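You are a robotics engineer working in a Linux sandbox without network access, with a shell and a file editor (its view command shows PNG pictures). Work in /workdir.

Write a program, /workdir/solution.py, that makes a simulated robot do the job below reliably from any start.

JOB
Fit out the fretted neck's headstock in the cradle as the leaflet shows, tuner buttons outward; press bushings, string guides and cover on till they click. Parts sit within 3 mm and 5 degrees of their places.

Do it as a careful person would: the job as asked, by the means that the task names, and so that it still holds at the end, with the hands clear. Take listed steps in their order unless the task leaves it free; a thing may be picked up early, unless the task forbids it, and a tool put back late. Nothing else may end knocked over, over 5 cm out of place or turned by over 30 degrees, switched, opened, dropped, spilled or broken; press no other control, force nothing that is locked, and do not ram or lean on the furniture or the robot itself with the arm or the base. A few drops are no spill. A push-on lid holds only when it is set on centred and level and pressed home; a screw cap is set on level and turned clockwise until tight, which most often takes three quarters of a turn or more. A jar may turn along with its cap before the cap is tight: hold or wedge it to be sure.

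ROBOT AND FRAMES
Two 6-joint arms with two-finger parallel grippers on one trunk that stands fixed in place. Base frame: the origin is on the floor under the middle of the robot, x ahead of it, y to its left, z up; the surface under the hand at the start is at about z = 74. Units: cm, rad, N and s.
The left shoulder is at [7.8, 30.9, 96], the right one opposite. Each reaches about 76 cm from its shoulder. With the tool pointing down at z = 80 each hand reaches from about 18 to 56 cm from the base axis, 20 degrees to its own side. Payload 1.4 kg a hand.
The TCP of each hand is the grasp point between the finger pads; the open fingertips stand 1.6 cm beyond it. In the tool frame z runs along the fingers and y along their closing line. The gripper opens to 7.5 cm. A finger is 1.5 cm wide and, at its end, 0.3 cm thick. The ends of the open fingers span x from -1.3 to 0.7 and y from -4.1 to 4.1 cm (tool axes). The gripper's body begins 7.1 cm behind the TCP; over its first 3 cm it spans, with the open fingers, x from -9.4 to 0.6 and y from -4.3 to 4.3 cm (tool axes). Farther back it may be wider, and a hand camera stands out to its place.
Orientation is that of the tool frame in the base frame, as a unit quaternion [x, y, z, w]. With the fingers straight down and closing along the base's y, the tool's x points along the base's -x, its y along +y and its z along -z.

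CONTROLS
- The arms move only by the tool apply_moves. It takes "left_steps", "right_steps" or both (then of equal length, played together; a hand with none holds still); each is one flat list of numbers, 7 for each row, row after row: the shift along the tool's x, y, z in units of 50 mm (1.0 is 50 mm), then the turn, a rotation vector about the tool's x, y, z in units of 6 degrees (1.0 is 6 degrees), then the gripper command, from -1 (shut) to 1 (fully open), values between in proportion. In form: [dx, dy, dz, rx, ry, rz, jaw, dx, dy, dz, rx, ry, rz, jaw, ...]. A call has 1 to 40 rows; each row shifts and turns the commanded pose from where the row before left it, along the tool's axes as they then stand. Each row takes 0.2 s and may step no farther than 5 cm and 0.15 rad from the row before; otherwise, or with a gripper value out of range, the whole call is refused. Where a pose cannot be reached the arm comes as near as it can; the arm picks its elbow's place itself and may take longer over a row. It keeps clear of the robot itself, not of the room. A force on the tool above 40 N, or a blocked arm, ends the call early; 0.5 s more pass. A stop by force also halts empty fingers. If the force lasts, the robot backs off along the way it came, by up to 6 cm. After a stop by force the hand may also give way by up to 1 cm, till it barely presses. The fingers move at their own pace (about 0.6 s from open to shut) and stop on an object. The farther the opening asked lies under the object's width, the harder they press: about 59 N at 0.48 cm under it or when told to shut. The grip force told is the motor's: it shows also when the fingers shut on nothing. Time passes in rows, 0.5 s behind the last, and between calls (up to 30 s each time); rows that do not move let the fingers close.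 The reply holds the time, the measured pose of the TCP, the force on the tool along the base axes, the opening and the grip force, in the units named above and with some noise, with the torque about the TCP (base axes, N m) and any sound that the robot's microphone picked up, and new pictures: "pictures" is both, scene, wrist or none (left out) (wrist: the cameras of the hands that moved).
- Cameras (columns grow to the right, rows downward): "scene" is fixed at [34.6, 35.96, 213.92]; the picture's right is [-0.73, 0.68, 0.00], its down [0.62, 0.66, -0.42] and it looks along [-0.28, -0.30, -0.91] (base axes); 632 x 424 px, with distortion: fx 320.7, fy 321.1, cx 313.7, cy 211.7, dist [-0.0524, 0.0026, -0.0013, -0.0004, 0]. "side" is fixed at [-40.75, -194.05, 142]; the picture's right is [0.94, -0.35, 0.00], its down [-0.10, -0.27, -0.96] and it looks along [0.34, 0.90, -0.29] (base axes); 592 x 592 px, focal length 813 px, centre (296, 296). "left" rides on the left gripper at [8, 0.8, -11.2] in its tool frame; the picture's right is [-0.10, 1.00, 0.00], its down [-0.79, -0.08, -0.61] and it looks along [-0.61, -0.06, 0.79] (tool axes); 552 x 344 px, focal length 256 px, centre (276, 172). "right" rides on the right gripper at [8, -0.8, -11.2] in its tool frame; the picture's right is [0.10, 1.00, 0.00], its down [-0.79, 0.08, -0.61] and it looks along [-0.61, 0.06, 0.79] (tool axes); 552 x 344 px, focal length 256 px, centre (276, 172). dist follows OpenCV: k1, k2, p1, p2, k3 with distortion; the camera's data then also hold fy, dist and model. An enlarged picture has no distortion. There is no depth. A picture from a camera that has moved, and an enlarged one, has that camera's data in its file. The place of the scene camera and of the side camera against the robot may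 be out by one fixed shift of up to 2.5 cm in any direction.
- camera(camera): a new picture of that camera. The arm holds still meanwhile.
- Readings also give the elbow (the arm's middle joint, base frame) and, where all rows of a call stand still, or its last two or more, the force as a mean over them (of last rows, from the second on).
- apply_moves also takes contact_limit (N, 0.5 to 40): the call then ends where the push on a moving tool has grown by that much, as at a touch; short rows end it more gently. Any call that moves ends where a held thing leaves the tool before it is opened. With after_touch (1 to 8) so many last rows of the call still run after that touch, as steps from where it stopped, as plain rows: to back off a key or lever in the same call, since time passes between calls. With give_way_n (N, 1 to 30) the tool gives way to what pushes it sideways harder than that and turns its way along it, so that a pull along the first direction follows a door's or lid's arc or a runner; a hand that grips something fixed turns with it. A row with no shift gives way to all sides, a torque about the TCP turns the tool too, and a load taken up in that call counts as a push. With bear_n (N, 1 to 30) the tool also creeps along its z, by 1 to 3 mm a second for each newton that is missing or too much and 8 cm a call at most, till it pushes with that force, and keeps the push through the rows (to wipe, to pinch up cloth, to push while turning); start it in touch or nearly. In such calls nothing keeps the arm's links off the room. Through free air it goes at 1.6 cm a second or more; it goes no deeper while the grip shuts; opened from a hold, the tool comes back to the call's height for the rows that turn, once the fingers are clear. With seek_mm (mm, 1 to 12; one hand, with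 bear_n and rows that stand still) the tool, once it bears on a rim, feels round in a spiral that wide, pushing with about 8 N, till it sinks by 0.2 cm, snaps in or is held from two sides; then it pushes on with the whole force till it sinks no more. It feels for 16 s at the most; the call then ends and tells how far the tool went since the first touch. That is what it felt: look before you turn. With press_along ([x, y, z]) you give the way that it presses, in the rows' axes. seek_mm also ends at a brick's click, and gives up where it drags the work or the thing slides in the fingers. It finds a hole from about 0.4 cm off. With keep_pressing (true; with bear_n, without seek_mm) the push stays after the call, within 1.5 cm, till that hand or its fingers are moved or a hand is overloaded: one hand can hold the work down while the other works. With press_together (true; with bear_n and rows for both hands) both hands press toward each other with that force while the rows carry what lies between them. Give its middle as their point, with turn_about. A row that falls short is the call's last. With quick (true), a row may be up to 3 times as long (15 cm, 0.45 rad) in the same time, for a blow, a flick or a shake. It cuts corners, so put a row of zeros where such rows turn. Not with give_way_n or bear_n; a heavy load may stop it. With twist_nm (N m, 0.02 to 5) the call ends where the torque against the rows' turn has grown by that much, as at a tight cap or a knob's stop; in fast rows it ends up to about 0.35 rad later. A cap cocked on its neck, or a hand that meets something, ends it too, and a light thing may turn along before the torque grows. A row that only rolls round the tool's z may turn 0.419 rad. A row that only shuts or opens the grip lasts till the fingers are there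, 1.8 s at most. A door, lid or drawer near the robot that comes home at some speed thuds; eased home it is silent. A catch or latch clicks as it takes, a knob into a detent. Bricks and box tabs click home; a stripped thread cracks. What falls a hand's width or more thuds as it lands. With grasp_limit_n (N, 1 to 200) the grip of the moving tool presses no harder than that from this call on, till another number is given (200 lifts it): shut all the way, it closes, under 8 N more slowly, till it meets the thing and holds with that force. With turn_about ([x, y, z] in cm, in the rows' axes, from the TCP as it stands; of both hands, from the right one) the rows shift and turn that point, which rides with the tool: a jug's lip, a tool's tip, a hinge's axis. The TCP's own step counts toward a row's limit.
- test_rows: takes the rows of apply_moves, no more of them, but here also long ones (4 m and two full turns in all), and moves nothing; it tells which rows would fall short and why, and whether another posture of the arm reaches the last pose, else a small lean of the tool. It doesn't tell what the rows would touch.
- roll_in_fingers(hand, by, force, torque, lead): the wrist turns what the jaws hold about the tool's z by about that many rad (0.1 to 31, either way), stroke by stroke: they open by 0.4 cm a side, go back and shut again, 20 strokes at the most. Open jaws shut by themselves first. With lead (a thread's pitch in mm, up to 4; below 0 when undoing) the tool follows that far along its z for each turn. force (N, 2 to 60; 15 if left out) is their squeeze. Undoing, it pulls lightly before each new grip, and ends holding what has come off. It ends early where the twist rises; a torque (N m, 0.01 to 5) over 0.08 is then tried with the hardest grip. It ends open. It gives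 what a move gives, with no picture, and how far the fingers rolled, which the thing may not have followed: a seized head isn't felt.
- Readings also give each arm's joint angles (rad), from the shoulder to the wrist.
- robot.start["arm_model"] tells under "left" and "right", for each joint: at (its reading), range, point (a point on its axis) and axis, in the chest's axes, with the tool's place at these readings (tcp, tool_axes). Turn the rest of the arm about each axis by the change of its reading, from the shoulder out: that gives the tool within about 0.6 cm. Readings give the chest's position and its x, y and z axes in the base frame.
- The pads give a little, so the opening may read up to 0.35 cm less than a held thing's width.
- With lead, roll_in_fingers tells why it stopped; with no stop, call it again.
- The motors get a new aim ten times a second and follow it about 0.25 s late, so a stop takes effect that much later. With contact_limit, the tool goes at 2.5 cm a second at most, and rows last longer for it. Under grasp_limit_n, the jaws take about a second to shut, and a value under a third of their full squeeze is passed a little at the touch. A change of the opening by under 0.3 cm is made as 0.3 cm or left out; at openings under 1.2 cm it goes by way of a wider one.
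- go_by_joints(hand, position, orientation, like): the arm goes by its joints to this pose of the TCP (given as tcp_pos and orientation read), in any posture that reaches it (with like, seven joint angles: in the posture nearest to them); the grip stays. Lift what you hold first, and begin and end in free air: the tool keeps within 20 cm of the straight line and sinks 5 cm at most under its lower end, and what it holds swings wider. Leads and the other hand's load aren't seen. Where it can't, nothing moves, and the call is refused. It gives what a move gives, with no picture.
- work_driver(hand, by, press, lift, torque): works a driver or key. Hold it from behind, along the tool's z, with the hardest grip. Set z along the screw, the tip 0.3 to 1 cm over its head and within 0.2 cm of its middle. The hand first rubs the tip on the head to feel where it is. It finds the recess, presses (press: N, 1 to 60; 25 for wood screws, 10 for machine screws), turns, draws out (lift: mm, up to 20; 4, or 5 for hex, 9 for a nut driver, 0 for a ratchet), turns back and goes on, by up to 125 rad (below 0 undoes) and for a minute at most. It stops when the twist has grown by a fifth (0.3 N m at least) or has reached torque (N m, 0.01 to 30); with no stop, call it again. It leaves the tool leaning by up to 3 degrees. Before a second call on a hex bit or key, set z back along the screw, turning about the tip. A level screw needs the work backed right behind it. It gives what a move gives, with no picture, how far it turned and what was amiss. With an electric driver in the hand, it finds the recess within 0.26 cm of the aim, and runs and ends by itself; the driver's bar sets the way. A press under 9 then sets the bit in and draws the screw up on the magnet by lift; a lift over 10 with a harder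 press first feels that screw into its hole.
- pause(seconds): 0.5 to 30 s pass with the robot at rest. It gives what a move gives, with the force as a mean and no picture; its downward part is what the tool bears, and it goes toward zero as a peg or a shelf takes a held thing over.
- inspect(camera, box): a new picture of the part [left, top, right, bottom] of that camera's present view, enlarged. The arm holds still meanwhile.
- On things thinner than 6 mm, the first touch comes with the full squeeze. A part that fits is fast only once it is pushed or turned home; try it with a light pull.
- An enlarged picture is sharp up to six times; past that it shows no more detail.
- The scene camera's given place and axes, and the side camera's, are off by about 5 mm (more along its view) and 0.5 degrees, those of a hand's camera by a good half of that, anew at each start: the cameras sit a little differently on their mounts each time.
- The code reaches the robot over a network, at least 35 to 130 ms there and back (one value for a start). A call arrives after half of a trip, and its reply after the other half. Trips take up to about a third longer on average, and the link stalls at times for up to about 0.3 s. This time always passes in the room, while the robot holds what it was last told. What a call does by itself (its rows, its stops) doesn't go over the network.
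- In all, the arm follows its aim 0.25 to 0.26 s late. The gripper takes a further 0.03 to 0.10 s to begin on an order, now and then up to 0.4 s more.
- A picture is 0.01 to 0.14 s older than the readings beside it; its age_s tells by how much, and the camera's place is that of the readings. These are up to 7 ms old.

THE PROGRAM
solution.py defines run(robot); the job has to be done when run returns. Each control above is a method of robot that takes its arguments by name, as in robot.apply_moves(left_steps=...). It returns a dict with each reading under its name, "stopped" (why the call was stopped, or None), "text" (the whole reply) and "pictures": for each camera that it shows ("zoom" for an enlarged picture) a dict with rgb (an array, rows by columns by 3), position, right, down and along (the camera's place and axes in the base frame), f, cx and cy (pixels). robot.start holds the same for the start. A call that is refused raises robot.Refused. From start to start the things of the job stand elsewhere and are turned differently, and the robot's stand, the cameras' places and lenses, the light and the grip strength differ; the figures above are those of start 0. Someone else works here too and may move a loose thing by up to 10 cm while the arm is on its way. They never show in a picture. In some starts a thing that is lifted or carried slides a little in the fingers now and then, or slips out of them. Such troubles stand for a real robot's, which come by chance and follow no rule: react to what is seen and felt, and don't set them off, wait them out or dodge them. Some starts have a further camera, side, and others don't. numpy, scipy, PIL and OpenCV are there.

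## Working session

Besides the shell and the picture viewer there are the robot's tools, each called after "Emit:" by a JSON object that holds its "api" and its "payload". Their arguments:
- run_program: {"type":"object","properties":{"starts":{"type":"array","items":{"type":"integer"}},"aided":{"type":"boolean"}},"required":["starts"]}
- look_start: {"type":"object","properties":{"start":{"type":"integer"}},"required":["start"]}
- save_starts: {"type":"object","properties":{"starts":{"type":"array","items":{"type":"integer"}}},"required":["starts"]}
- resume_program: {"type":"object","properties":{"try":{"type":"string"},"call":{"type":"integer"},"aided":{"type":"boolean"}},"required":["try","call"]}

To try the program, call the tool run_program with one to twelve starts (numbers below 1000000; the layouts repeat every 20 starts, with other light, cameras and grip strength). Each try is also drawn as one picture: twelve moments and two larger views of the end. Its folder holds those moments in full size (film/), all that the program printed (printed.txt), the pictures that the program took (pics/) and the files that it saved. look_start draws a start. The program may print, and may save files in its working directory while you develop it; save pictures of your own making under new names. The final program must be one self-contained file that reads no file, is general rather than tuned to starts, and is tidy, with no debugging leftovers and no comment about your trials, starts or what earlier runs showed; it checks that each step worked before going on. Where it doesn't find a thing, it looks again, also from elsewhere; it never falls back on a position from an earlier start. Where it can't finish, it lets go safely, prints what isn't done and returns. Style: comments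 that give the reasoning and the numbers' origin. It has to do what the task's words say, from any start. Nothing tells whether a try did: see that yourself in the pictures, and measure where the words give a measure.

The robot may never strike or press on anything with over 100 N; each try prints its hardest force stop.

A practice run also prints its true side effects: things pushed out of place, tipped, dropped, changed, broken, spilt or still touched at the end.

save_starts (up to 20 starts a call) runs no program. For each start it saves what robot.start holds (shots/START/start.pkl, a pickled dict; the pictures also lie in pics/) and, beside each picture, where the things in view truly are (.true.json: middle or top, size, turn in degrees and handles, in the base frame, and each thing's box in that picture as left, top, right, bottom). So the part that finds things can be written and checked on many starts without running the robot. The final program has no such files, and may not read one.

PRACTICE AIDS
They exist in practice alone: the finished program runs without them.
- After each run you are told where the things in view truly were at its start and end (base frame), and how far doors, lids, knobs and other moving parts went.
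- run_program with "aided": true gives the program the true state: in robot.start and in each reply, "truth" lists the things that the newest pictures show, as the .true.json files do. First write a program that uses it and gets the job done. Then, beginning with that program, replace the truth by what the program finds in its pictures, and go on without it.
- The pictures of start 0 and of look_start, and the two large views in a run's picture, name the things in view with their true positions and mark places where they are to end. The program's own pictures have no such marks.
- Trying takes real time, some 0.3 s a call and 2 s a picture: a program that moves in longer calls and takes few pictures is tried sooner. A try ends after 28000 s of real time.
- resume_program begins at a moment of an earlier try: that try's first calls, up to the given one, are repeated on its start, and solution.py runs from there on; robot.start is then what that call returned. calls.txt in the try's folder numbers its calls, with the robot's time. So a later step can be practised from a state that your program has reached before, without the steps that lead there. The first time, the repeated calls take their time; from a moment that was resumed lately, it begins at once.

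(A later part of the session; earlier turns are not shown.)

```bash
cd /workdir && cat src/3_vision.py src/4_arm.py
```

```text
# ----------------------------------------------------------------------------------- vision

FINISHES = ['gold', 'pale', 'steel']


def peak(score, cell):
    """The shift in pixels at which a map of votes is highest."""
    return cell * (np.array(np.unravel_index(score.argmax(), score.shape)[::-1]) - len(score) // 2)


class View:
    """One picture, prepared for finding edges.  Poses here are in the camera's frame."""

    def __init__(self, picture):
        self.rgb = np.asarray(picture['rgb'], np.float32)
        self.f, self.centre = picture['f'], np.array([picture['cx'], picture['cy']]) - 0.5
        self.size = np.array(self.rgb.shape[1::-1])
        # Edges in brightness and in two colour differences, relative to the local brightness, so
        # that exposure and colour cast hardly matter.
        red, green, blue = cv2.split(cv2.GaussianBlur(self.rgb, (0, 0), 0.8))
        light = (red + green + blue) / 3
        scale = 1 / (cv2.GaussianBlur(light, (0, 0), 6) + 25)
        self.tensor = 0
        for layer in (light, 2 * (red - green), 1.5 * (green - blue)):
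            gx, gy = (cv2.Sobel(layer, -1, i, 1 - i, scale=1 / 8) * scale for i in (1, 0))
            self.tensor = self.tensor + cv2.merge([gx * gx, gx * gy, gy * gy])
        # Grain sets the strength below which an edge counts for little.
        grain = np.sqrt(np.median((self.tensor[::4, ::4, 0] + self.tensor[::4, ::4, 2])))
        self.soft = max(0.025, 2.5 * grain)
        self.coarse = {}

    def project(self, points):
        return points[..., :2] / np.maximum(points[..., 2:], 0.1) * self.f + self.centre

    def inside(self, pixels, border=4):
        return ((pixels >= border) & (pixels < self.size - border)).all(-1)

    def fill(self, mask, corners, value):
        """Paints the outline of a convex body."""
        corners = corners[corners[:, 2] > 1]
        if len(corners) > 2:
            hull = cv2.convexHull(np.clip(self.project(corners), -5000, 5000).astype(np.float32))
            cv2.fillConvexPoly(mask, hull.round().astype(np.int32), value)

    def edges(self, shape, T, screens=(), step=4.0):
        """Visible points on a shape's edges (in its own frame), and their normals in the picture.

        Each screen is a shape, its pose and a margin."""
        corners = apply(T, shape.corners)
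        flat = self.project(corners)
        pairs, first = [shape.creases], shape.creases.size
        for solid in shape.solids:
            last = first + len(solid.corners)
            if solid.finish and corners[first:last, 2].min() > 2:
                hull = first + cv2.convexHull(flat[first:last].astype(np.float32), returnPoints=False)[:, 0]
                pairs.append(np.c_[hull, np.roll(hull, -1)])
            first = last
        pairs = np.concatenate(pairs)
        pairs = pairs[corners[pairs, 2].max(1) > 2.5]
        ends, depth = shape.corners[pairs], corners[pairs, 2]
        for i in (0, 1):                              # cut off what runs on behind the camera
            part = np.clip((2 - depth[:, i]) / np.maximum(depth[:, 1 - i] - depth[:, i], 1e-9), 0, 1)
            ends[:, i] += part[:, None] * (ends[:, 1 - i] - ends[:, i])
            depth[:, i] = np.maximum(depth[:, i], 2)
        run = np.diff(self.project(apply(T, ends)), axis=1)[:, 0]
        length = np.maximum(norm(run, axis=1), 1e-6)
        total = np.r_[0, np.cumsum(length)]
        along = np.arange(step / 2, total[-1], step)
        k = np.searchsorted(total, along) - 1
        part = (along - total[k]) / length[k]
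        part = part * depth[k, 0] / (part * depth[k, 0] + (1 - part) * depth[k, 1])
        points = ends[k, 0] + part[:, None] * (ends[k, 1] - ends[k, 0])
        seen = np.flatnonzero(self.inside(self.project(apply(T, points))))
        for other, pose_other, margin in [(shape, T, -0.015), *screens]:
            back = inv(pose_other)
            local = apply(back @ T, points[seen])
            for solid in other.solids:
                clear = ~solid.hides(local, back[:3, 3], margin)
                seen, local = seen[clear], local[clear]
        points, k = points[seen], k[seen]
        pixels, normals = self.project(apply(T, points)), np.c_[run[k, 1], -run[k, 0]] / length[k, None]
        # Edges that run together in the picture count once.
        i, j = cKDTree(pixels).query_pairs(np.hypot(1.5, 0.55 * step), output_type='ndarray').T
        same = (abs((normals[i] * normals[j]).sum(1)) > 0.85) & (abs(((pixels[i] - pixels[j]) * normals[i]).sum(1)) < 1.5)
        return np.delete(points, j[same], 0), np.delete(normals, j[same], 0)

    def search(self, pixels, normals, reach):
        """How far along its normal each point has a like edge, and how clear that edge is (0 to 1)."""
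        t = np.arange(-np.ceil(2 * reach + 2), np.ceil(2 * reach + 2) + 0.1, 0.5)
        probes = (pixels[:, None] + t[:, None] * normals[:, None]).astype(np.float32)
        g = cv2.remap(self.tensor, probes[..., 0], probes[..., 1], cv2.INTER_LINEAR)
        nx, ny = normals[:, :1], normals[:, 1:]
        e = np.sqrt(np.maximum((g[..., 0] - g[..., 2]) * (nx * nx - ny * ny) + 4 * g[..., 1] * nx * ny, 0))
        worth = np.zeros_like(e)
        worth[:, 1:-1] = (e[:, 1:-1] >= e[:, :-2]) & (e[:, 1:-1] > e[:, 2:])
        worth *= e / (e + self.soft) * np.exp(-0.5 * (t / reach) ** 2)
        i, k = np.arange(len(e)), np.clip(worth.argmax(1), 2, len(t) - 3)
        a, b, c = e[i, k - 2], e[i, k], e[i, k + 2]
        vertex = np.clip(0.5 * (a - c) / np.minimum(a - 2 * b + c, -1e-6), -0.5, 0.5)
        return t[k] + vertex, (worth[i, k] > 0) * b * b / (b * b + self.soft ** 2)

    def edge_maps(self, cell):
        """Coarse maps of the edges in each of eight directions, less their local mean."""
        if cell not in self.coarse:
            maps = []
            for a in np.arange(8) * np.pi / 4:
                e = np.maximum(self.tensor @ np.float32([np.cos(a), 2 * np.sin(a), -np.cos(a)]), 0)
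                e = cv2.dilate(e / (e + (1.5 * self.soft) ** 2), np.ones((cell | 1, cell | 1), np.uint8))
                e = self.shrink(e, cell)
                maps.append(e - 0.7 * cv2.blur(e, (15, 15)))
            self.coarse[cell] = np.array(maps)
        return self.coarse[cell]

    def votes(self, maps, layers, pixels, cells, cell):
        """For each shift of up to so many cells, the sum of the maps at the points.

        Each point reads one layer, which is given by its number or, for edge maps, by a normal."""
        if layers.ndim == 2:
            layers = np.round(bearing(layers.T) * 8 / np.pi).astype(int) % 8
        spots = ((pixels + 0.5) // cell).astype(int)
        low = spots.min(0) - cells
        window = self.crop(maps, low, spots.max(0) + cells + 1)
        shifts = np.lib.stride_tricks.sliding_window_view(window, (2 * cells + 1,) * 2, (1, 2))
        x, y = (spots - cells - low).T
        return shifts[layers, y, x].sum(0)

    def surface(self, shape, T, step):
        """A grid of pixels on a shape, and the finish that shows at each."""
        corners = self.project(apply(T, shape.corners))
        low = corners.min(0)
        labels = np.zeros(((corners.max(0) - low) / step + 2).astype(int)[::-1], np.uint8)
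        for solid in sorted(shape.solids, key=lambda solid: -norm(apply(T, solid.middle))):
            hull = cv2.convexHull(((self.project(apply(T, solid.corners)) - low) / step).astype(np.float32))
            inner = hull.mean(0) + (hull - hull.mean(0)) * 0.85
            cv2.fillConvexPoly(labels, (16 * inner).astype(np.int32), 1 + FINISHES.index(solid.finish), shift=4)
        y, x = np.nonzero(labels)
        return low + step * np.c_[x, y], labels[y, x] - 1

    def shrink(self, image, cell):
        w, h = self.size // cell
        return cv2.resize(image[:h * cell, :w * cell], (int(w), int(h)), interpolation=cv2.INTER_AREA)

    @staticmethod
    def crop(maps, low, high):
        """The part of the maps between two corners (x, y), filled up with zeros."""
        out = np.zeros((len(maps), high[1] - low[1], high[0] - low[0]), np.float32)
        (x0, y0), (x1, y1) = np.maximum(low, 0), np.minimum(high, maps.shape[:0:-1])
        if x1 > x0 and y1 > y0:
            out[:, y0 - low[1]:y1 - low[1], x0 - low[0]:x1 - low[0]] = maps[:, y0:y1, x0:x1]
        return out

    def motion(self, T, points):
        """Pixels of the points, and how they move under a twist of the shape (n x 2 x 6)."""
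        X = apply(T, points)
        slope = np.zeros((len(X), 2, 3))
        slope[:, 0, 0] = slope[:, 1, 1] = self.f / X[:, 2]
        slope[:, :, 2] = -self.f * X[:, :2] / X[:, 2:] ** 2
        slope = slope @ T[:3, :3]
        return self.project(X), np.concatenate([slope, np.cross(points[:, None], slope)], 2)


class Fit:
    """A shape brought onto a picture's edges, from an expected pose with a covariance of its twist."""

    def __init__(self, view, shape, expected, covariance, screens=()):
        self.view, self.shape, self.screens = view, shape, screens
        self.expected, self.covariance = expected, covariance
        self.T, self.support, self.count = expected, 0.0, 0
        points, normals = view.edges(shape, expected, screens)
        if len(points) < 12:
            return
        self.slack = self.model_error(points)
        self.covariance = covariance + self.slack
        J = view.motion(expected, points)[1]
        spread = np.sqrt(np.einsum('nij,jk,nik->n', J, self.covariance, J).mean())
        reaches = [2.5, 2, 1.5, 1.2, 1.2]
        if spread > 2.5:
            cell = int(np.clip(spread / 7, 2, 6))
            self.T = self.sweep(points, normals, J, spread, cell)
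            reaches = [2 * cell, 1.5 * cell, 1.5 * cell, cell + 1, 3] + reaches
        self.settle(reaches)

    def model_error(self, points):
        """Covariance for what no number of edge points averages out: shading, blur, size errors.

        A third of a pixel plus 0.1 mm sideways; turn and distance follow from that over the extent."""
        middle = points.mean(0)
        extent = max(np.sqrt(((points - middle) ** 2).sum(1).mean()), 0.3)
        eye = inv(self.expected)[:3, 3]
        distance = norm(middle - eye)
        blur = 0.01 + 0.3 * distance / self.view.f
        A = adjoint(pose(swing(UP, middle - eye), middle))
        sigma = np.array([0.7, 0.7, distance / extent, 1.5 / extent, 1.5 / extent, 1 / extent]) * blur
        return (A * sigma ** 2) @ A.T

    def sweep(self, points, normals, J, spread, cell):
        """Best shift of the whole outline, tried for the likeliest changes of its form."""
        values, vectors = np.linalg.eigh(self.covariance)
        root = vectors * np.sqrt(np.maximum(values, 0))
        mean = J.mean(0) @ root
        _, sizes, modes = np.linalg.svd(((J @ root) - mean).reshape(-1, 6) / np.sqrt(len(J)), full_matrices=False)
        grids = [np.linspace(-2.2, 2.2, 2 * n + 1) if n else [0.0]
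                 for n in np.minimum((1.2 * sizes[:3] / cell).astype(int), [4, 2, 1])]
        cells = int(min(3 * spread, 100) / cell) + 1
        shifts = np.stack(np.meshgrid(*[np.arange(-cells, cells + 1) * cell] * 2), -1)
        stiffness = np.linalg.inv(mean @ mean.T + cell ** 2 * np.eye(2))
        odds = np.einsum('...i,ij,...j', shifts, stiffness, shifts)
        best = (-np.inf, None)
        for amounts in np.stack(np.meshgrid(*grids), -1).reshape(-1, 3):
            moved = (J @ root - mean) @ (amounts @ modes[:3])
            pixels = self.view.project(apply(self.expected, points)) + moved
            score = self.view.votes(self.view.edge_maps(cell), normals, pixels, cells, cell) / len(points)
            score -= 0.004 * (odds + amounts @ amounts)
            if score.max() > best[0]:
                best = (score.max(), moved + shifts.reshape(-1, 2)[score.argmax()])
        goal, T = self.view.project(apply(self.expected, points)) + best[1], self.expected
        for _ in range(3):
            pixels, J = self.view.motion(T, points)
            J = J.reshape(-1, 6)
            T = self.step(T, J.T @ J * 0.1, J.T @ (goal - pixels).ravel() * 0.1)
        return T

    def step(self, T, information, pull):
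        x = untwist(inv(self.expected) @ T)
        gain = np.linalg.solve(np.eye(6) + self.covariance @ information, self.covariance)
        return self.expected @ twist(gain @ (pull + information @ x))

    def settle(self, reaches):
        for i, reach in enumerate(reaches):
            if i in (0, len(reaches) - 4):
                points, normals = self.view.edges(self.shape, self.T, self.screens)
                if len(points) < 12:
                    return
            pixels, J = self.view.motion(self.T, points)
            offset, clear = self.view.search(pixels, normals, reach)
            J = np.einsum('ni,nij->nj', normals, J)
            weight = clear / (1 + (offset / (0.7 * reach)) ** 2) ** 2
            self.information, self.pull = J.T @ (J * weight[:, None]), J.T @ (weight * offset)
            if i < len(reaches) - 1:
                self.T = self.step(self.T, self.information, self.pull)
        self.pixels, self.match = np.clip(pixels, 0, self.view.size - 1), clear * np.exp(-0.5 * (offset / 1.1) ** 2)
        self.count, self.support = len(points), self.match.mean()
        x = untwist(inv(self.expected) @ self.T)
        self.surprise = np.sqrt(x @ np.linalg.solve(self.covariance, x))


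# ------------------------------------------------------------------------------------- arms

class Kinematics:
    """One arm's geometry, restated at a posture with the fingers straight down."""

    MOVING = [0, 1, 3, 4, 5, 6]                       # the third reading belongs to no joint
    NEUTRAL = np.array([0, 0, 90, 90, 90, 0]) * DEG

    def __init__(self, model, chest):
        take = lambda key: np.array(model[key], float)[self.MOVING]
        self.zero, self.limits, self.points = take('at'), take('range'), take('point') + chest
        self.axes = take('axis') / norm(take('axis'), axis=1)[:, None]
        self.tool = pose(rot(unrot(np.array(model['tool_axes'], float).T.copy())), np.add(model['tcp'], chest))
        self.tool, self.axes, self.points = self.chain(self.NEUTRAL)
        self.zero = self.NEUTRAL
        # The last two axes meet in the wrist point; links in the arm's plane are complex numbers.
        wrist = np.r_[self.points[5, :2], self.points[4, 2]]
        self.wrist = apply(inv(self.tool), wrist)
        plane = [complex(p[0] - self.points[0, 0], p[2]) for p in (*self.points[1:4], wrist)]
        self.shoulder, self.links = plane[0], np.diff(plane)
        self.signs = np.sign([self.axes[0, 2], self.axes[4, 0], self.axes[5, 2]])

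    def chain(self, q):
        """The tool's pose, and each joint's axis and a point on it."""
        R, p, axes, points = np.eye(3), np.zeros(3), [], []
        for axis, point, turned in zip(self.axes, self.points, q - self.zero):
            axes.append(R @ axis)
            points.append(R @ point + p)
            R = R @ rot(axis * turned)
            p = points[-1] - R @ point
        return pose(R, p) @ self.tool, np.array(axes), np.array(points)

    def forward(self, q):
        return self.chain(q)[0]

    def jacobian(self, q, point):
        """Shift of a point carried by the tool, and the tool's turn, for each joint."""
        _, axes, points = self.chain(q)
        return np.vstack([np.cross(axes, point - points).T, axes.T])

    def solve(self, poses):
        """Joints for many poses at once (elbow up), and how nearly each stretches the arm straight."""
        wrist = poses[:, :3, :3] @ self.wrist + poses[:, :3, 3]
        dx, dy = (wrist[:, :2] - self.points[0, :2]).T
        heading = np.arctan2(dy, dx)
        E = Rotation.from_rotvec(-heading[:, None] * UP).as_matrix() @ poses[:, :3, :3] @ self.tool[:3, :3].T
        lean = np.arctan2(E[:, 0, 2], E[:, 2, 2])
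        upper, fore, hand = self.links
        reach = np.hypot(dx, dy) + 1j * wrist[:, 2] - hand * np.exp(-1j * lean) - self.shoulder
        bend = (abs(upper) ** 2 + abs(reach) ** 2 - abs(fore) ** 2) / (2 * abs(upper) * abs(reach))
        elbow = abs(upper) * np.exp(1j * (np.angle(reach) + np.arccos(np.clip(bend, -1, 1))))
        first, second = np.angle(upper / elbow), np.angle(fore / (reach - elbow))
        turned = np.c_[self.signs[0] * heading, first, second - first, lean - second,
                       self.signs[1] * np.arcsin(np.clip(-E[:, 1, 2], -1, 1)),
                       self.signs[2] * np.arctan2(E[:, 1, 0], E[:, 1, 1])]
        return self.NEUTRAL + turned, abs(reach) / (abs(upper) + abs(fore))

    def refine(self, T, q):
        for _ in range(3):
            now = self.forward(q)
            J = self.jacobian(q, now[:3, 3])
            miss = np.r_[T[:3, 3] - now[:3, 3], unrot(T[:3, :3] @ now[:3, :3].T)]
            q = q + np.linalg.solve(J.T @ J + 1e-6 * np.eye(6), J.T @ miss)
        return q


class Arm:
    """Moves one soft arm, and knows where its hand truly is as well as the filter does."""

    OPEN = 7.5
    STIFFNESS = np.array([75, 75, 75, 20, 10, 10]) * 100.0        # N cm per rad, from pressing on a board
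    FRICTION = np.array([8, 26, 14, 16, 16, 14]) / 1000           # how far each joint trails its command
    # The readings' errors, six numbers each: a joint's zero; its play, taken up against the friction;
    # its give under weight; its play, taken up by weight; a rest that changes as the joint turns;
    # then the twists of the camera on its mount and of the arm's foot.
    ZERO, DRAG, SAG, PLAY, REST, MOUNT, FOOT = (slice(i, i + 6) for i in range(0, 42, 6))
    USUAL = np.r_[np.zeros(6), np.array([-0.15, -0.1, -0.05, -0.05, -0.1, -0.05]) * DEG, np.zeros(30)]
    DOUBT = np.r_[np.array([0.8, 1.2, 1.2, 2.5, 2.5, 2.5,
                            0.1, 0.07, 0.07, 0.1, 0.1, 0.1,
                            0, 0.1, 0.15, 0.3, 0.5, 0.5,
                            0, 0, 0, 0.15, 0.2, 0.2,
                            0.08, 0.08, 0.1, 0.15, 0.2, 0.2]) * DEG,
                  [0.2, 0.2, 0.45], [0.35 * DEG] * 3, [0.12] * 3, [0.15 * DEG] * 3]

    def __init__(self, robot, side, belief):
        self.robot, self.side, self.belief = robot, side, belief
        start = robot.start
        self.kin = Kinematics(start['arm_model'][side], np.round(start['chest position']))
        self.foot = self.kin.points[0]
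        self.errors, self.slot = self.USUAL.copy(), belief.add(self, np.diag(self.DOUBT ** 2))
        self.command = self.read_pose(start)
        self.aim = self.q = self.kin.refine(self.command, np.array(start[side + '_joint angles'])[self.kin.MOVING])
        self.mount = inv(self.command) @ self.camera_pose(start['pictures'][side])
        self.ahead, self.behind = self.FRICTION.copy(), -self.FRICTION
        self.pulse = np.full(6, 1.3)
        self.opening, self.held, self.heard = self.OPEN, None, ''
        self.read(start)

    def read_pose(self, reply):
        return pose(Rotation.from_quat(reply[self.side + '_orientation']).as_matrix(), reply[self.side + '_tcp_pos'])

    @staticmethod
    def camera_pose(picture):
        return pose(rot(unrot(np.c_[picture['right'], picture['down'], picture['along']])), picture['position'])

    def read(self, reply):
        self.width = reply[self.side + '_width']
        self.force = np.array(reply[self.side + '_contact_force'], float)
        # Joint angles are told to 1 mrad only; the TCP's place is finer, so they are bent to fit it.
        q = np.array(reply[self.side + '_joint angles'])[self.kin.MOVING]
        place = self.kin.forward(q)[:3, 3]
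        J = self.kin.jacobian(q, place)[:3]
        self.arrive(q + J.T @ np.linalg.solve(J @ J.T + 100 * np.eye(3), reply[self.side + '_tcp_pos'] - place))

    def arrive(self, q):
        """The unexplained rest of each joint's error is forgotten over about 0.2 rad of travel."""
        keep = np.ones(len(self.errors))
        keep[self.REST] = np.exp(-abs(q - self.q) / 0.2)
        self.errors *= keep
        self.belief.fade(self.slot, keep, self.DOUBT)
        self.q = q
        self.correct(0)

    def correct(self, change):
        self.errors += change
        self.terms = self.error_terms(self.q, self.aim - self.q)
        self.true_q = self.q + (self.terms * self.errors[:30].reshape(5, 6)).sum(0)
        self.stand = at(*self.foot) @ twist(self.errors[self.FOOT]) @ at(*-self.foot)
        self.tool = self.stand @ self.kin.forward(self.true_q)
        self.lens = self.mount @ twist(self.errors[self.MOUNT])
        self.camera = self.tool @ self.lens

    def error_terms(self, q, lag):
        """What each kind of joint error is multiplied by.  Weights are rough: only their trend counts."""
        T, axes, points = self.kin.chain(q)
        masses = [(1, 15.0, points[1:3].mean(0)), (2, 10.0, points[2:4].mean(0)), (3, 4.5, points[3:5].mean(0)),
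                  (4, 4.0, points[5]), (5, 7.0, apply(T, [-4, 0, -11]))]
        torque = np.zeros(6)
        for last, weight, centre in masses:
            torque[:last + 1] += np.einsum('ij,ij->i', axes, np.cross(centre - points, -weight * UP))[:last + 1] / 100
        return np.array([np.ones(6), np.tanh(2 * (lag - self.centre) / self.FRICTION),
                         torque - [0, 8, 4, 0, 0, 0], np.tanh(torque / 0.05), np.ones(6)])

    @property
    def centre(self):
        return (self.ahead + self.behind) / 2

    def sensitivity(self, camera=False):
        """Twist of the tool (or the camera) in the base frame for each number in the filter."""
        J = np.zeros((6, len(self.belief.P)))
        own = J[:, self.slot]
        own[:, :30] = np.tile(self.kin.jacobian(self.true_q, np.zeros(3)), 5) * self.terms.ravel()
        own[:, self.FOOT] = adjoint(at(*self.foot))
        if camera:
            own[:, self.MOUNT] = adjoint(self.camera)
        return J

    def strain(self, poses):
        """A cost for each tool pose that grows toward the arm's limits; infinite beyond them."""
        q, stretch = self.kin.solve(inv(self.stand) @ np.asarray(poses))
        q = q - self.errors[self.ZERO]
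        room = np.minimum(q - self.kin.limits[:, 0], self.kin.limits[:, 1] - q).min(1)
        cost = 3 * np.clip(0.35 - room, 0, 1) + 15 * np.clip(stretch - 0.9, 0, 1)
        cost += 0.5 * (q[:, 4] - np.pi / 2) ** 2 + 0.1 * q[:, 5] ** 2
        return np.where((room > 0.1) & (stretch < 0.975), cost, np.inf)

    def joints_for(self, T):
        """The readings at which the hand is truly at this pose."""
        T = inv(self.stand) @ T
        q = self.kin.refine(T, self.kin.solve(T[None])[0][0])
        return q - (self.error_terms(q, self.centre) * self.errors[:30].reshape(5, 6)).sum(0)

    def rows(self, aims):
        """Rows that lead the commanded pose through these joint angles, within a row's limits."""
        rows, steps, command, last = [], [], self.command, self.aim
        for aim in aims:
            whole = untwist(inv(command) @ self.kin.forward(aim))
            count = 1 + int(max(norm(whole[:3]) / 4.2, norm(whole[3:]) / 0.125))
            for between in np.linspace(last, aim, count + 1)[1:]:
                T = self.kin.forward(between)
                x = untwist(inv(command) @ T)
                rows.append([*(x[:3] / 5), *(x[3:] / (6 * DEG)), 2 * self.opening / self.OPEN - 1])
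                steps.append((between, T))
                command = T
            last = aim
        return np.array(rows), steps

    def allows(self, aims):
        """Whether the robot finds these rows in reach and clear of itself."""
        rows = self.rows(aims)[0]
        if len(rows) > 40:
            return True
        return 'fall short' not in self.robot.test_rows(**{self.side + '_steps': rows.ravel().tolist()})['text']

    def send(self, aims, **options):
        rows, steps = self.rows(aims)
        for i in range(0, len(rows), 40):
            reply = self.robot.apply_moves(**{self.side + '_steps': rows[i:i + 40].ravel().tolist()}, pictures='none', **options)
            why = reply['stopped']
            row = re.search(r'row (\d+)', why or '')
            self.aim, self.command = steps[i + int(row[1]) - 1] if row else steps[i:i + 40][-1]
            if why and 'measured one' in why:
                self.command = self.read_pose(reply)
                self.aim = self.kin.refine(self.command, np.array(reply[self.side + '_joint angles'])[self.kin.MOVING])
            self.heard += str(reply.get('sound') or '')
            self.read(reply)
            if why:
                raise Setback(f'the {self.side} arm {why}')

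    def effort(self, q, force, point):
        """How far the command must lead each joint to push with this force at a point in the tool's frame."""
        return self.kin.jacobian(q, apply(self.kin.forward(q), point))[:3].T @ force / self.STIFFNESS

    def bias(self, q):
        """The lead that bears a held thing's weight."""
        if self.held is None or not self.held.kind.weight:
            return np.zeros(6)
        return self.effort(q, self.held.kind.weight * UP, apply(self.held.T, self.held.kind.balance))

    def follow(self, path, pace=1.0, free=True):
        """Takes the joints along a path, easing in and out, each led by its friction.

        It ends with the command amid the friction band, so that nothing creeps on.  A move through free
        air also shows how large the friction is at present."""
        path = np.vstack([self.q, path])
        poses = [self.kin.forward(q) for q in path]
        moves = [untwist(inv(a) @ b) for a, b in zip(poses, poses[1:])]
        length = np.r_[0, np.cumsum([max(norm(x[:3]) / 4, norm(x[3:]) / 0.11, 1e-6) for x in moves])]
        count = int(1.6 * length[-1] / pace) + 4
        along = length[-1] * (1 - np.cos(np.pi * np.arange(1, count + 1) / count)) / 2
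        stops = np.array([np.interp(along, length, joint) for joint in path.T]).T
        way, run, anchor, aims = np.zeros(6), np.zeros(6), self.q, []
        for i, q in enumerate(stops):
            coming = stops[min(i + 2, count - 1)] - anchor
            new = np.where(abs(coming) > 0.002, np.sign(coming), way)
            run = np.where(new == way, run, 0) + abs(q - anchor) * (abs(coming) > 0.002)
            way, anchor = new, np.where(abs(coming) > 0.002, q, anchor)
            aims.append(q + self.bias(q) + np.select([way > 0, way < 0], [self.ahead, self.behind], self.centre))
        load = self.bias(path[-1])
        self.send(aims + [aims[-1], aims[-1], path[-1] + load + self.centre])
        if free:
            lag = aims[-1] - load - self.q
            centre, band = self.centre, (self.ahead - self.behind) / 2
            surplus = np.clip(lag - centre - way * band, -0.02, 0.02) * (run > 0.012)
            band = np.clip(band + 0.25 * way * surplus, 0.6 * self.FRICTION, 1.7 * self.FRICTION)
            self.ahead, self.behind = centre + 0.25 * surplus + band, centre + 0.25 * surplus - band

    def straight(self, start, end):
        """Poses on a straight line, turning as the joints would, which keeps within their ranges."""
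        x = untwist(inv(start) @ end)
        count = 2 + int(max(norm(x[:3]) / 2.5, norm(x[3:]) / 0.15))
        a, b = self.kin.solve(inv(self.stand) @ np.array([start, end]))[0]
        poses = [pose((self.stand @ self.kin.forward(q))[:3, :3], p)
                 for q, p in zip(np.linspace(a, b, count), np.linspace(start[:3, 3], end[:3, 3], count))]
        return poses[1:-1] + [end]

    def move(self, T, pace=1.0, within=0.3, free=True):
        """Goes straight to a true pose, and makes up what the friction left over."""
        self.follow([self.joints_for(P) for P in self.straight(self.tool, T)], pace, free)
        for _ in range(3 if free else 0):
            miss = untwist(inv(T) @ self.tool)
            if norm(miss[:3]) + 5 * norm(miss[3:]) < within:
                break
            self.follow([self.joints_for(T)])

    def creep(self, change, within):
        """Turns joints by less than one stick-slip jump (about 6 mrad).

        A command that passes the friction for a single row moves a joint by a milliradian or two."""
        goal = self.q + change
        for _ in range(14):
            left = goal - self.q
            active = abs(left) > within
            if not active.any():
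                break
            rest, before = self.q + self.bias(self.q) + self.centre, self.q
            height = self.pulse * (self.ahead - self.behind) / 2 + 1.5 * np.minimum(abs(left), 0.015)
            self.send([rest + active * np.sign(left) * height, rest])
            share = (self.q - before) / np.where(active, left, 1)
            self.pulse += active * np.select([share < 0.3, share < 0.6, share > 1.3], [0.2, 0.05, -0.2], 0)
            self.pulse = np.clip(self.pulse, 0.6, 3.5)

    def grip(self, opening, **options):
        self.opening = float(np.clip(opening, 0, self.OPEN))
        self.send([self.aim] * 3, **options)

    def fingers(self, T=None, width=None):
        T, width = self.tool if T is None else T, self.width if width is None else width
        return [(FINGERS[side], T @ at(0, side * width / 2, 0)) for side in (-1, 1)]

    def balls(self, T):
        """Centres and radii of balls that cover the arm and the hand when the tool is at T."""
        _, axes, points = self.kin.chain(self.kin.solve((inv(self.stand) @ T)[None])[0][0])
        arm = [points[2], *np.linspace(points[2], points[3], 5)[1:], points[4] + 1.5 * self.kin.signs[1] * axes[4], points[5]]
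        hand = apply(T, [(-0.5, 0, -0.5), (-2, 0, -5), (-6.5, 0, -8), (-2, 0, -9), (2, 0, -12), (8, 0, -12)])
        return np.vstack([arm, hand]), np.array([5, 4, 4, 4, 4.2, 4.2, 4, 2.5 + self.width / 3, 5, 5.5, 5.5, 2.5, 3])
```

```bash
cd /workdir && cat src/5_scene.py
```

```text
# ------------------------------------------------------------------- what is known of the bench

class Belief:
    """The joint covariance of everything that is estimated; each member keeps its own mean."""

    def __init__(self):
        self.P, self.members = np.zeros((0, 0)), []

    def add(self, member, covariance):
        slot = slice(len(self.P), len(self.P) + len(covariance))
        self.P = np.pad(self.P, (0, len(covariance)))
        self.P[slot, slot] = covariance
        self.members.append(member)
        return slot

    def fade(self, slot, keep, sigma):
        self.P[slot] *= keep[:, None]
        self.P[:, slot] *= keep
        self.P[slot, slot] += np.diag((1 - keep ** 2) * sigma ** 2)

    def fuse(self, state, information, pull):
        """Iterated Kalman update.  state() gives the measurement's offset and its sensitivity."""
        done = np.zeros(len(self.P))
        for _ in range(3):
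            offset, A = state()
            gain = self.P @ A.T @ np.linalg.inv(np.eye(6) + information @ A @ self.P @ A.T)
            change = gain @ (information @ (offset + A @ done) + pull) - done
            for member in self.members:
                member.correct(change[member.slot])
            done += change
            if abs(A @ change).max() < 0.02:
                break
        self.P -= gain @ information @ A @ self.P
        self.P = (self.P + self.P.T) / 2


class Kind:
    """A sort of thing: its shape, point of balance and weight, how it can lie, and where fingers can take it.

    tilts: the turns (degrees about x and y) that lay it on a flat top, commonest first.
    turns: its symmetry about z; 0 if it is round."""

    def __init__(self, name, shape, balance=(0, 0, 0), tilts=(), holds=(), count=1, turns=1, weight=0.0):
        self.name, self.shape, self.balance, self.weight = name, shape, np.array(balance, float), weight
        self.holds, self.count, self.turns = holds, count, turns
        self.rests = [self.set_down(rot(np.r_[tilt, 0] * DEG)) for tilt in tilts]

    def set_down(self, R):
        """The pose with these axes that stands on z = 0, with the point of balance over the origin."""
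        return pose(R, np.r_[-(R @ self.balance)[:2], -(self.shape.corners @ R[2]).min()])


class Hold:
    """Where the pads meet a part: closing along one of its axes, or (axis None) any way across z."""

    def __init__(self, height, axis, width, depth, cost=0.0):
        self.point, self.width = np.array([0, 0, height]), width
        self.axis = None if axis is None else np.eye(3)['xyz'.index(axis)]
        self.depth, self.cost = depth, cost           # depth: how far the fingertips reach below the point


TUNER = Kind('machine head', tuner_shape(), (0, 0.45, 0.8), [(0, 0), (0, 90), (0, -90), (90, 0), (-138, 0)], count=6,
             holds=[Hold(2.9, None, 0.6, 0.7), Hold(0.65, 'x', 2.0, 0.35, cost=1.0)])
BUSHING = Kind('bushing', bushing_shape(), (0, 0, 0.82), [(0, 0), (0, 69), (0, 90), (0, 180)], count=6, turns=0,
               holds=[Hold(0.9, None, 1.5, 0.38), Hold(0.6, 'z', 1.2, 0.35, cost=2.0)])
GUIDE = Kind('string guide', guide_shape(), (0, 0, 1.24), [(0, 90), (0, 69), (0, 180)], count=2, turns=0,
             holds=[Hold(1.3, None, 1.2, 0.35), Hold(0.86, 'z', 1.7, 0.35, cost=2.0)])
COVER = Kind('cover', cover_shape(), (0, 0, 0.8), [(0, 0), (180, 0), (90, 0)], turns=2,
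             holds=[Hold(0.92, 'y', 1.9, 0.33), Hold(0.92, 'x', 3.4, 0.33, cost=0.5), Hold(0.6, 'z', 1.2, 0.35, cost=1.0)])
NUT = Kind('nut', nut_shape(), (0, 0, 0.57), [(0, 0), (0, 90), (0, 180)], turns=2,
           holds=[Hold(0.85, 'x', 0.6, 0.25), Hold(0.85, 'y', 4.3, 0.25, cost=1.0), Hold(0.57, 'z', 1.15, 0.2, cost=0.5)])
PARTS = [TUNER, BUSHING, GUIDE, COVER, NUT]
CRADLE, BLOCK = Kind('cradle', cradle_shape()), Kind('block', block_shape())
NECK = Kind('neck', neck_shape(), (-26.3, 0, 1.4), weight=4.0)


def doubt(T, middle, sideways, height, tilt, turn):
    """Covariance of a thing's twist, from sigmas along the axes of the frame that T is given in."""
    A = adjoint(pose(T[:3, :3].T, middle))
    return (A * np.array([sideways, sideways, height, tilt, tilt, turn]) ** 2) @ A.T


class Thing:
    """A thing on the bench (T in the base frame) or in a hand (T in the tool's frame)."""

    def __init__(self, belief, kind, T, covariance):
        self.belief, self.kind, self.shape = belief, kind, kind.shape
        self.slot = belief.add(self, covariance)
        self.seat = None
        self.put(T, covariance)

    def put(self, T, covariance, holder=None):
        self.T, self.holder = T, holder
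        self.belief.P[self.slot] = self.belief.P[:, self.slot] = 0
        self.loosen(covariance)

    def loosen(self, covariance):
        if not self.kind.turns:                       # spin about a round thing's axis means nothing
            covariance = covariance * np.outer(*[np.arange(6) < 5] * 2)
        self.belief.P[self.slot, self.slot] += covariance

    def correct(self, change):
        self.T = self.T @ twist(change)

    @property
    def pose(self):
        return self.holder.tool @ self.T if self.holder else self.T

    @property
    def place(self):
        return apply(self.pose, self.kind.balance)

    def sensitivity(self):
        J = self.holder.sensitivity() if self.holder else np.zeros((6, len(self.belief.P)))
        J[:, self.slot] = adjoint(self.pose)
        return J


class Fingers:
    """A hand's two fingers, as something to be measured in a picture."""

    def __init__(self, arm):
        self.holder, self.sensitivity = arm, arm.sensitivity
        pair = arm.fingers(np.eye(4))
        self.shape = Shape([Solid(apply(T, s.corners)) for shape, T in pair for s in shape.solids],
                           [apply(T, shape.corners[shape.creases]) for shape, T in pair])

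    @property
    def pose(self):
        return self.holder.tool


class Scene:
    """The arms, the things found so far, and the means to look at them and to move among them."""

    def __init__(self, robot):
        self.robot, self.belief = robot, Belief()
        self.arms = [Arm(robot, side, self.belief) for side in ('left', 'right')]
        self.cradle = self.block = self.neck = None
        self.parts = []

    @property
    def things(self):
        return [t for t in (self.cradle, self.block, self.neck) if t] + self.parts

    def other(self, arm):
        return self.arms[arm is self.arms[0]]

    def floor(self, point):
        """Height of the top that a loose part at this place lies on."""
        height = BENCH_Z
        for thing in filter(None, (self.cradle, self.block, self.neck)):
            x, y, _ = apply(inv(thing.pose), point)
            if thing.kind is BLOCK and abs(x) < BLOCK_HALF_X and abs(y) < BLOCK_HALF_Y:
                height = max(height, BENCH_Z + BLOCK_TOP)
            if thing.kind is CRADLE and -BOARD_LENGTH < x - BOARD_END < 0 and abs(y) < BOARD_HALF:
                height = max(height, BENCH_Z + (PLATE_TOP if PLATE_BACK < x < PLATE_FRONT else BOARD_TOP))
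            if thing.kind is NECK and not thing.holder and thing.shape.solids[0].distance(np.array([[x, y, 0.5]]))[0] < 0:
                height = max(height, thing.T[2, 3] + HEAD_TOP)
        return height

    # --- looking

    def picture(self, arm, point, radius):
        """An enlarged picture that shows at least this radius round the point."""
        whole = self.robot.start['pictures'][arm.side]
        size = np.array(whole['rgb'].shape[1::-1])
        X = apply(inv(arm.camera), point)
        half = size / 2 * np.clip(2 * radius * whole['f'] / max(X[2], 1) / size[1], 1 / 6, 1)
        middle = np.clip(X[:2] / max(X[2], 1) * whole['f'] + [whole['cx'], whole['cy']], half, size - half)
        if half[0] > 0.48 * size[0]:
            picture = self.robot.camera(camera=arm.side)['pictures'][arm.side]
        else:
            picture = self.robot.inspect(camera=arm.side, box=np.r_[middle - half, middle + half].tolist())['pictures']['zoom']
        arm.arrive(arm.kin.refine(arm.camera_pose(picture) @ inv(arm.mount), arm.q))
        view = View(picture)
        view.arm = arm
        return view

    def screens(self, view, thing=None):
        """What may stand between the camera and a thing."""
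        back, found = inv(view.arm.camera), []
        for other in self.things:
            if other is not thing:
                found.append((other.shape, other.pose, 0.02 if other in self.parts else -0.04))
        for arm in self.arms:
            if not (isinstance(thing, Fingers) and thing.holder is arm):
                near = arm is view.arm or arm is getattr(thing, 'holder', None)
                found += [(shape, T, 0.05 if near else 0.15) for shape, T in arm.fingers()]
            found.append((GRIPPER if arm is view.arm else HAND_BODY, arm.tool, 0.0))
        kept = []
        for shape, T, margin in found:
            X = apply(back @ T, shape.middle)
            beside = abs(view.project(X) - view.size / 2) - view.size / 2
            if X[2] < 2 * shape.radius or beside.max() < 2 * shape.radius * view.f / X[2]:
                kept.append((shape, back @ T, margin))
        return kept

    def relation(self, view, thing):
        """A thing's pose in the camera's frame, and how its twist there depends on the filter's numbers."""
        A = adjoint(inv(thing.pose)) @ (thing.sensitivity() - view.arm.sensitivity(camera=True))
        return inv(view.arm.camera) @ thing.pose, A

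    def fit(self, view, thing, extra=0.0):
        T, A = self.relation(view, thing)
        return Fit(view, thing.shape, T, A @ self.belief.P @ A.T + extra, self.screens(view, thing))

    def accept(self, view, thing, fit):
        def state():
            T, A = self.relation(view, thing)
            return untwist(inv(T) @ fit.T), A
        soften = np.linalg.inv(np.eye(6) + fit.information @ fit.slack)
        self.belief.fuse(state, soften @ fit.information, soften @ fit.pull)

    def measure(self, view, thing, support=0.35):
        """Updates the filter from a thing's edges.  None if it is out of view, else whether it was there."""
        fit = self.fit(view, thing)
        if fit.count < 20:
            return None
        if fit.support < support or fit.surprise > 6:
            return False
        self.accept(view, thing, fit)
        return True

    # --- keeping clear

    def room(self, arm, T, width, skip=(), limit=0.6, carrying=True):
        """Least room round the hand (and what it holds) at T; negative in a collision."""
        centres, radii = arm.balls(T)
        others, other_radii = self.other(arm).balls(self.other(arm).tool)
        limit = min(limit, (norm(centres[:, None] - others, axis=2) - radii[:, None] - other_radii).min() - 0.5)
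        limit = gap(HAND_BODY, T, TRUNK, np.eye(4), limit)
        bodies = arm.fingers(T, width) + [(HAND_BODY, T)]
        if arm.held and carrying:
            bodies.append((arm.held.shape, T @ arm.held.T))
        obstacles = [(t.shape, t.pose) for t in self.things if t.holder is not arm and t not in skip]
        if self.cradle:
            obstacles.append((ROOM, self.cradle.T))
            local = apply(inv(self.cradle.T), centres[:7])
            limit = min(limit, *((solid.distance(local) - radii[:7] + 0.5).min() for solid in ROOM.solids))
        for shape, P in bodies:
            limit = min(limit, apply(P, shape.corners)[:, 2].min() - BENCH_Z + 0.15)
            for obstacle in obstacles:
                if limit < -0.5:
                    return limit
                limit = gap(shape, P, *obstacle, limit)
        return limit

    def route(self, arm, goal):
        """Legs (lists of poses) that bring the hand to the goal clear of everything, or None."""
        start = arm.tool
        floor = min(0.5, self.room(arm, start, arm.width) - 0.05, self.room(arm, goal, arm.width) - 0.05)
        top = max(start[2, 3], goal[2, 3])
        ways = [[]] + [[raised(P, top + h - P[2, 3]) for P in (start, goal)] for h in (0, 3, 7, 13)]
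        ways += [[raised(start, top + h - start[2, 3]), self.ready(arm), raised(goal, top + h - goal[2, 3])] for h in (0, 7)]
        for stops in ways:
            stops = [start, *stops, goal]
            legs = [arm.straight(a, b) for a, b in zip(stops, stops[1:]) if abs(a - b).max() > 0.01]
            poses = [P for leg in legs for P in leg]
            if not poses:
                return []
            if np.isfinite(arm.strain(poses)).all() and all(self.room(arm, P, arm.width) >= floor for P in poses):
                if arm.allows([arm.joints_for(P) for P in poses[::-2][::-1]]):
                    return legs
        return None

    def ready(self, arm, outward=0.0):
        """A pose high in front of the shoulder, swung away from the other arm by that angle."""
        heading = outward * np.sign(arm.foot[1])
        return pose(tool_axes(heading, 0), np.r_[arm.foot[:2], 97] + 25 * np.array([np.cos(heading), np.sin(heading), 0]))

    def park(self, arm):
        """Swings an arm out to its own side, away from the work."""
        goal = self.ready(arm, 40 * DEG)
        if norm(arm.tool[:3, 3] - goal[:3, 3]) > 5:
            self.travel(arm, goal, make_way=False)

    def travel(self, arm, goal, within=0.6, make_way=True):
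        legs = self.route(arm, goal)
        if legs is None and make_way:
            self.park(self.other(arm))
            legs = self.route(arm, goal)
        if legs is None:
            raise Setback(f'no clear way for the {arm.side} arm')
        pace = 1.0 if arm.held is None else 0.3 if arm.held is self.neck else 0.7
        for leg in legs:
            arm.follow([arm.joints_for(P) for P in leg], pace)
        if norm(arm.tool[:3, 3] - goal[:3, 3]) > within:
            arm.move(goal, within=within)

    def viewpoints(self, arm, point, distances, pitches=range(-25, 56, 10), yaws=range(-80, 81, 16)):
        """Tool poses from which the point shows above the fingers, and what each costs the arm."""
        sight = arm.lens[:3, :3] @ unit(np.array([0, -0.42, 1]))
        heading = bearing(point - arm.foot)
        axes = [tool_axes(heading + y * DEG, p * DEG) for y in yaws for p in pitches]
        poses = np.array([pose(R, point - R @ (arm.lens[:3, 3] + d * sight)) for R in axes for d in distances])
        return poses, arm.strain(poses) + np.where(poses[:, 2, 3] < BENCH_Z + 7, np.inf, 0)

    def go_best(self, choices):
        """Goes to the cheapest of (arm, poses, costs) that is clear and can be reached; returns that arm."""
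        ranked = sorted(((c, i, j) for i, (_, _, costs) in enumerate(choices) for j, c in enumerate(costs) if np.isfinite(c)))
        for attempt in range(2):
            tried = 0
            for _, i, j in ranked[:150]:
                arm, goal = choices[i][0], choices[i][1][j]
                if tried < 4 and self.room(arm, goal, arm.width) > 0.5:
                    tried += 1
                    if self.route(arm, goal) is not None:
                        self.travel(arm, goal, within=1.5)
                        return arm
            for arm, _, _ in choices:
                if attempt == 0 and self.other(arm).held is None:
                    self.park(self.other(arm))
        raise Setback('no place to look from')

    def look_at(self, point, radius, arms, distance=28.0, slope=30 * DEG, heading=None):
        """A picture of the point from about that distance, angle off the vertical and heading."""
        choices = []
        for arm in arms:
            poses, costs = self.viewpoints(arm, point, distance * np.array([0.85, 1, 1.2, 1.45]))
            rays = point - (poses @ arm.lens)[:, :3, 3]
            costs = costs + 4 * abs(np.arccos(-rays[:, 2] / norm(rays, axis=1)) - slope)
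            costs += 2 * abs(np.log(norm(rays, axis=1) / distance)) + 0.01 * norm(poses[:, :3, 3] - arm.tool[:3, 3], axis=1)
            if heading is not None:
                costs += 1 - np.cos(bearing(rays.T) - heading)
            choices.append((arm, poses, costs))
        return self.picture(self.go_best(choices), point, radius)
```

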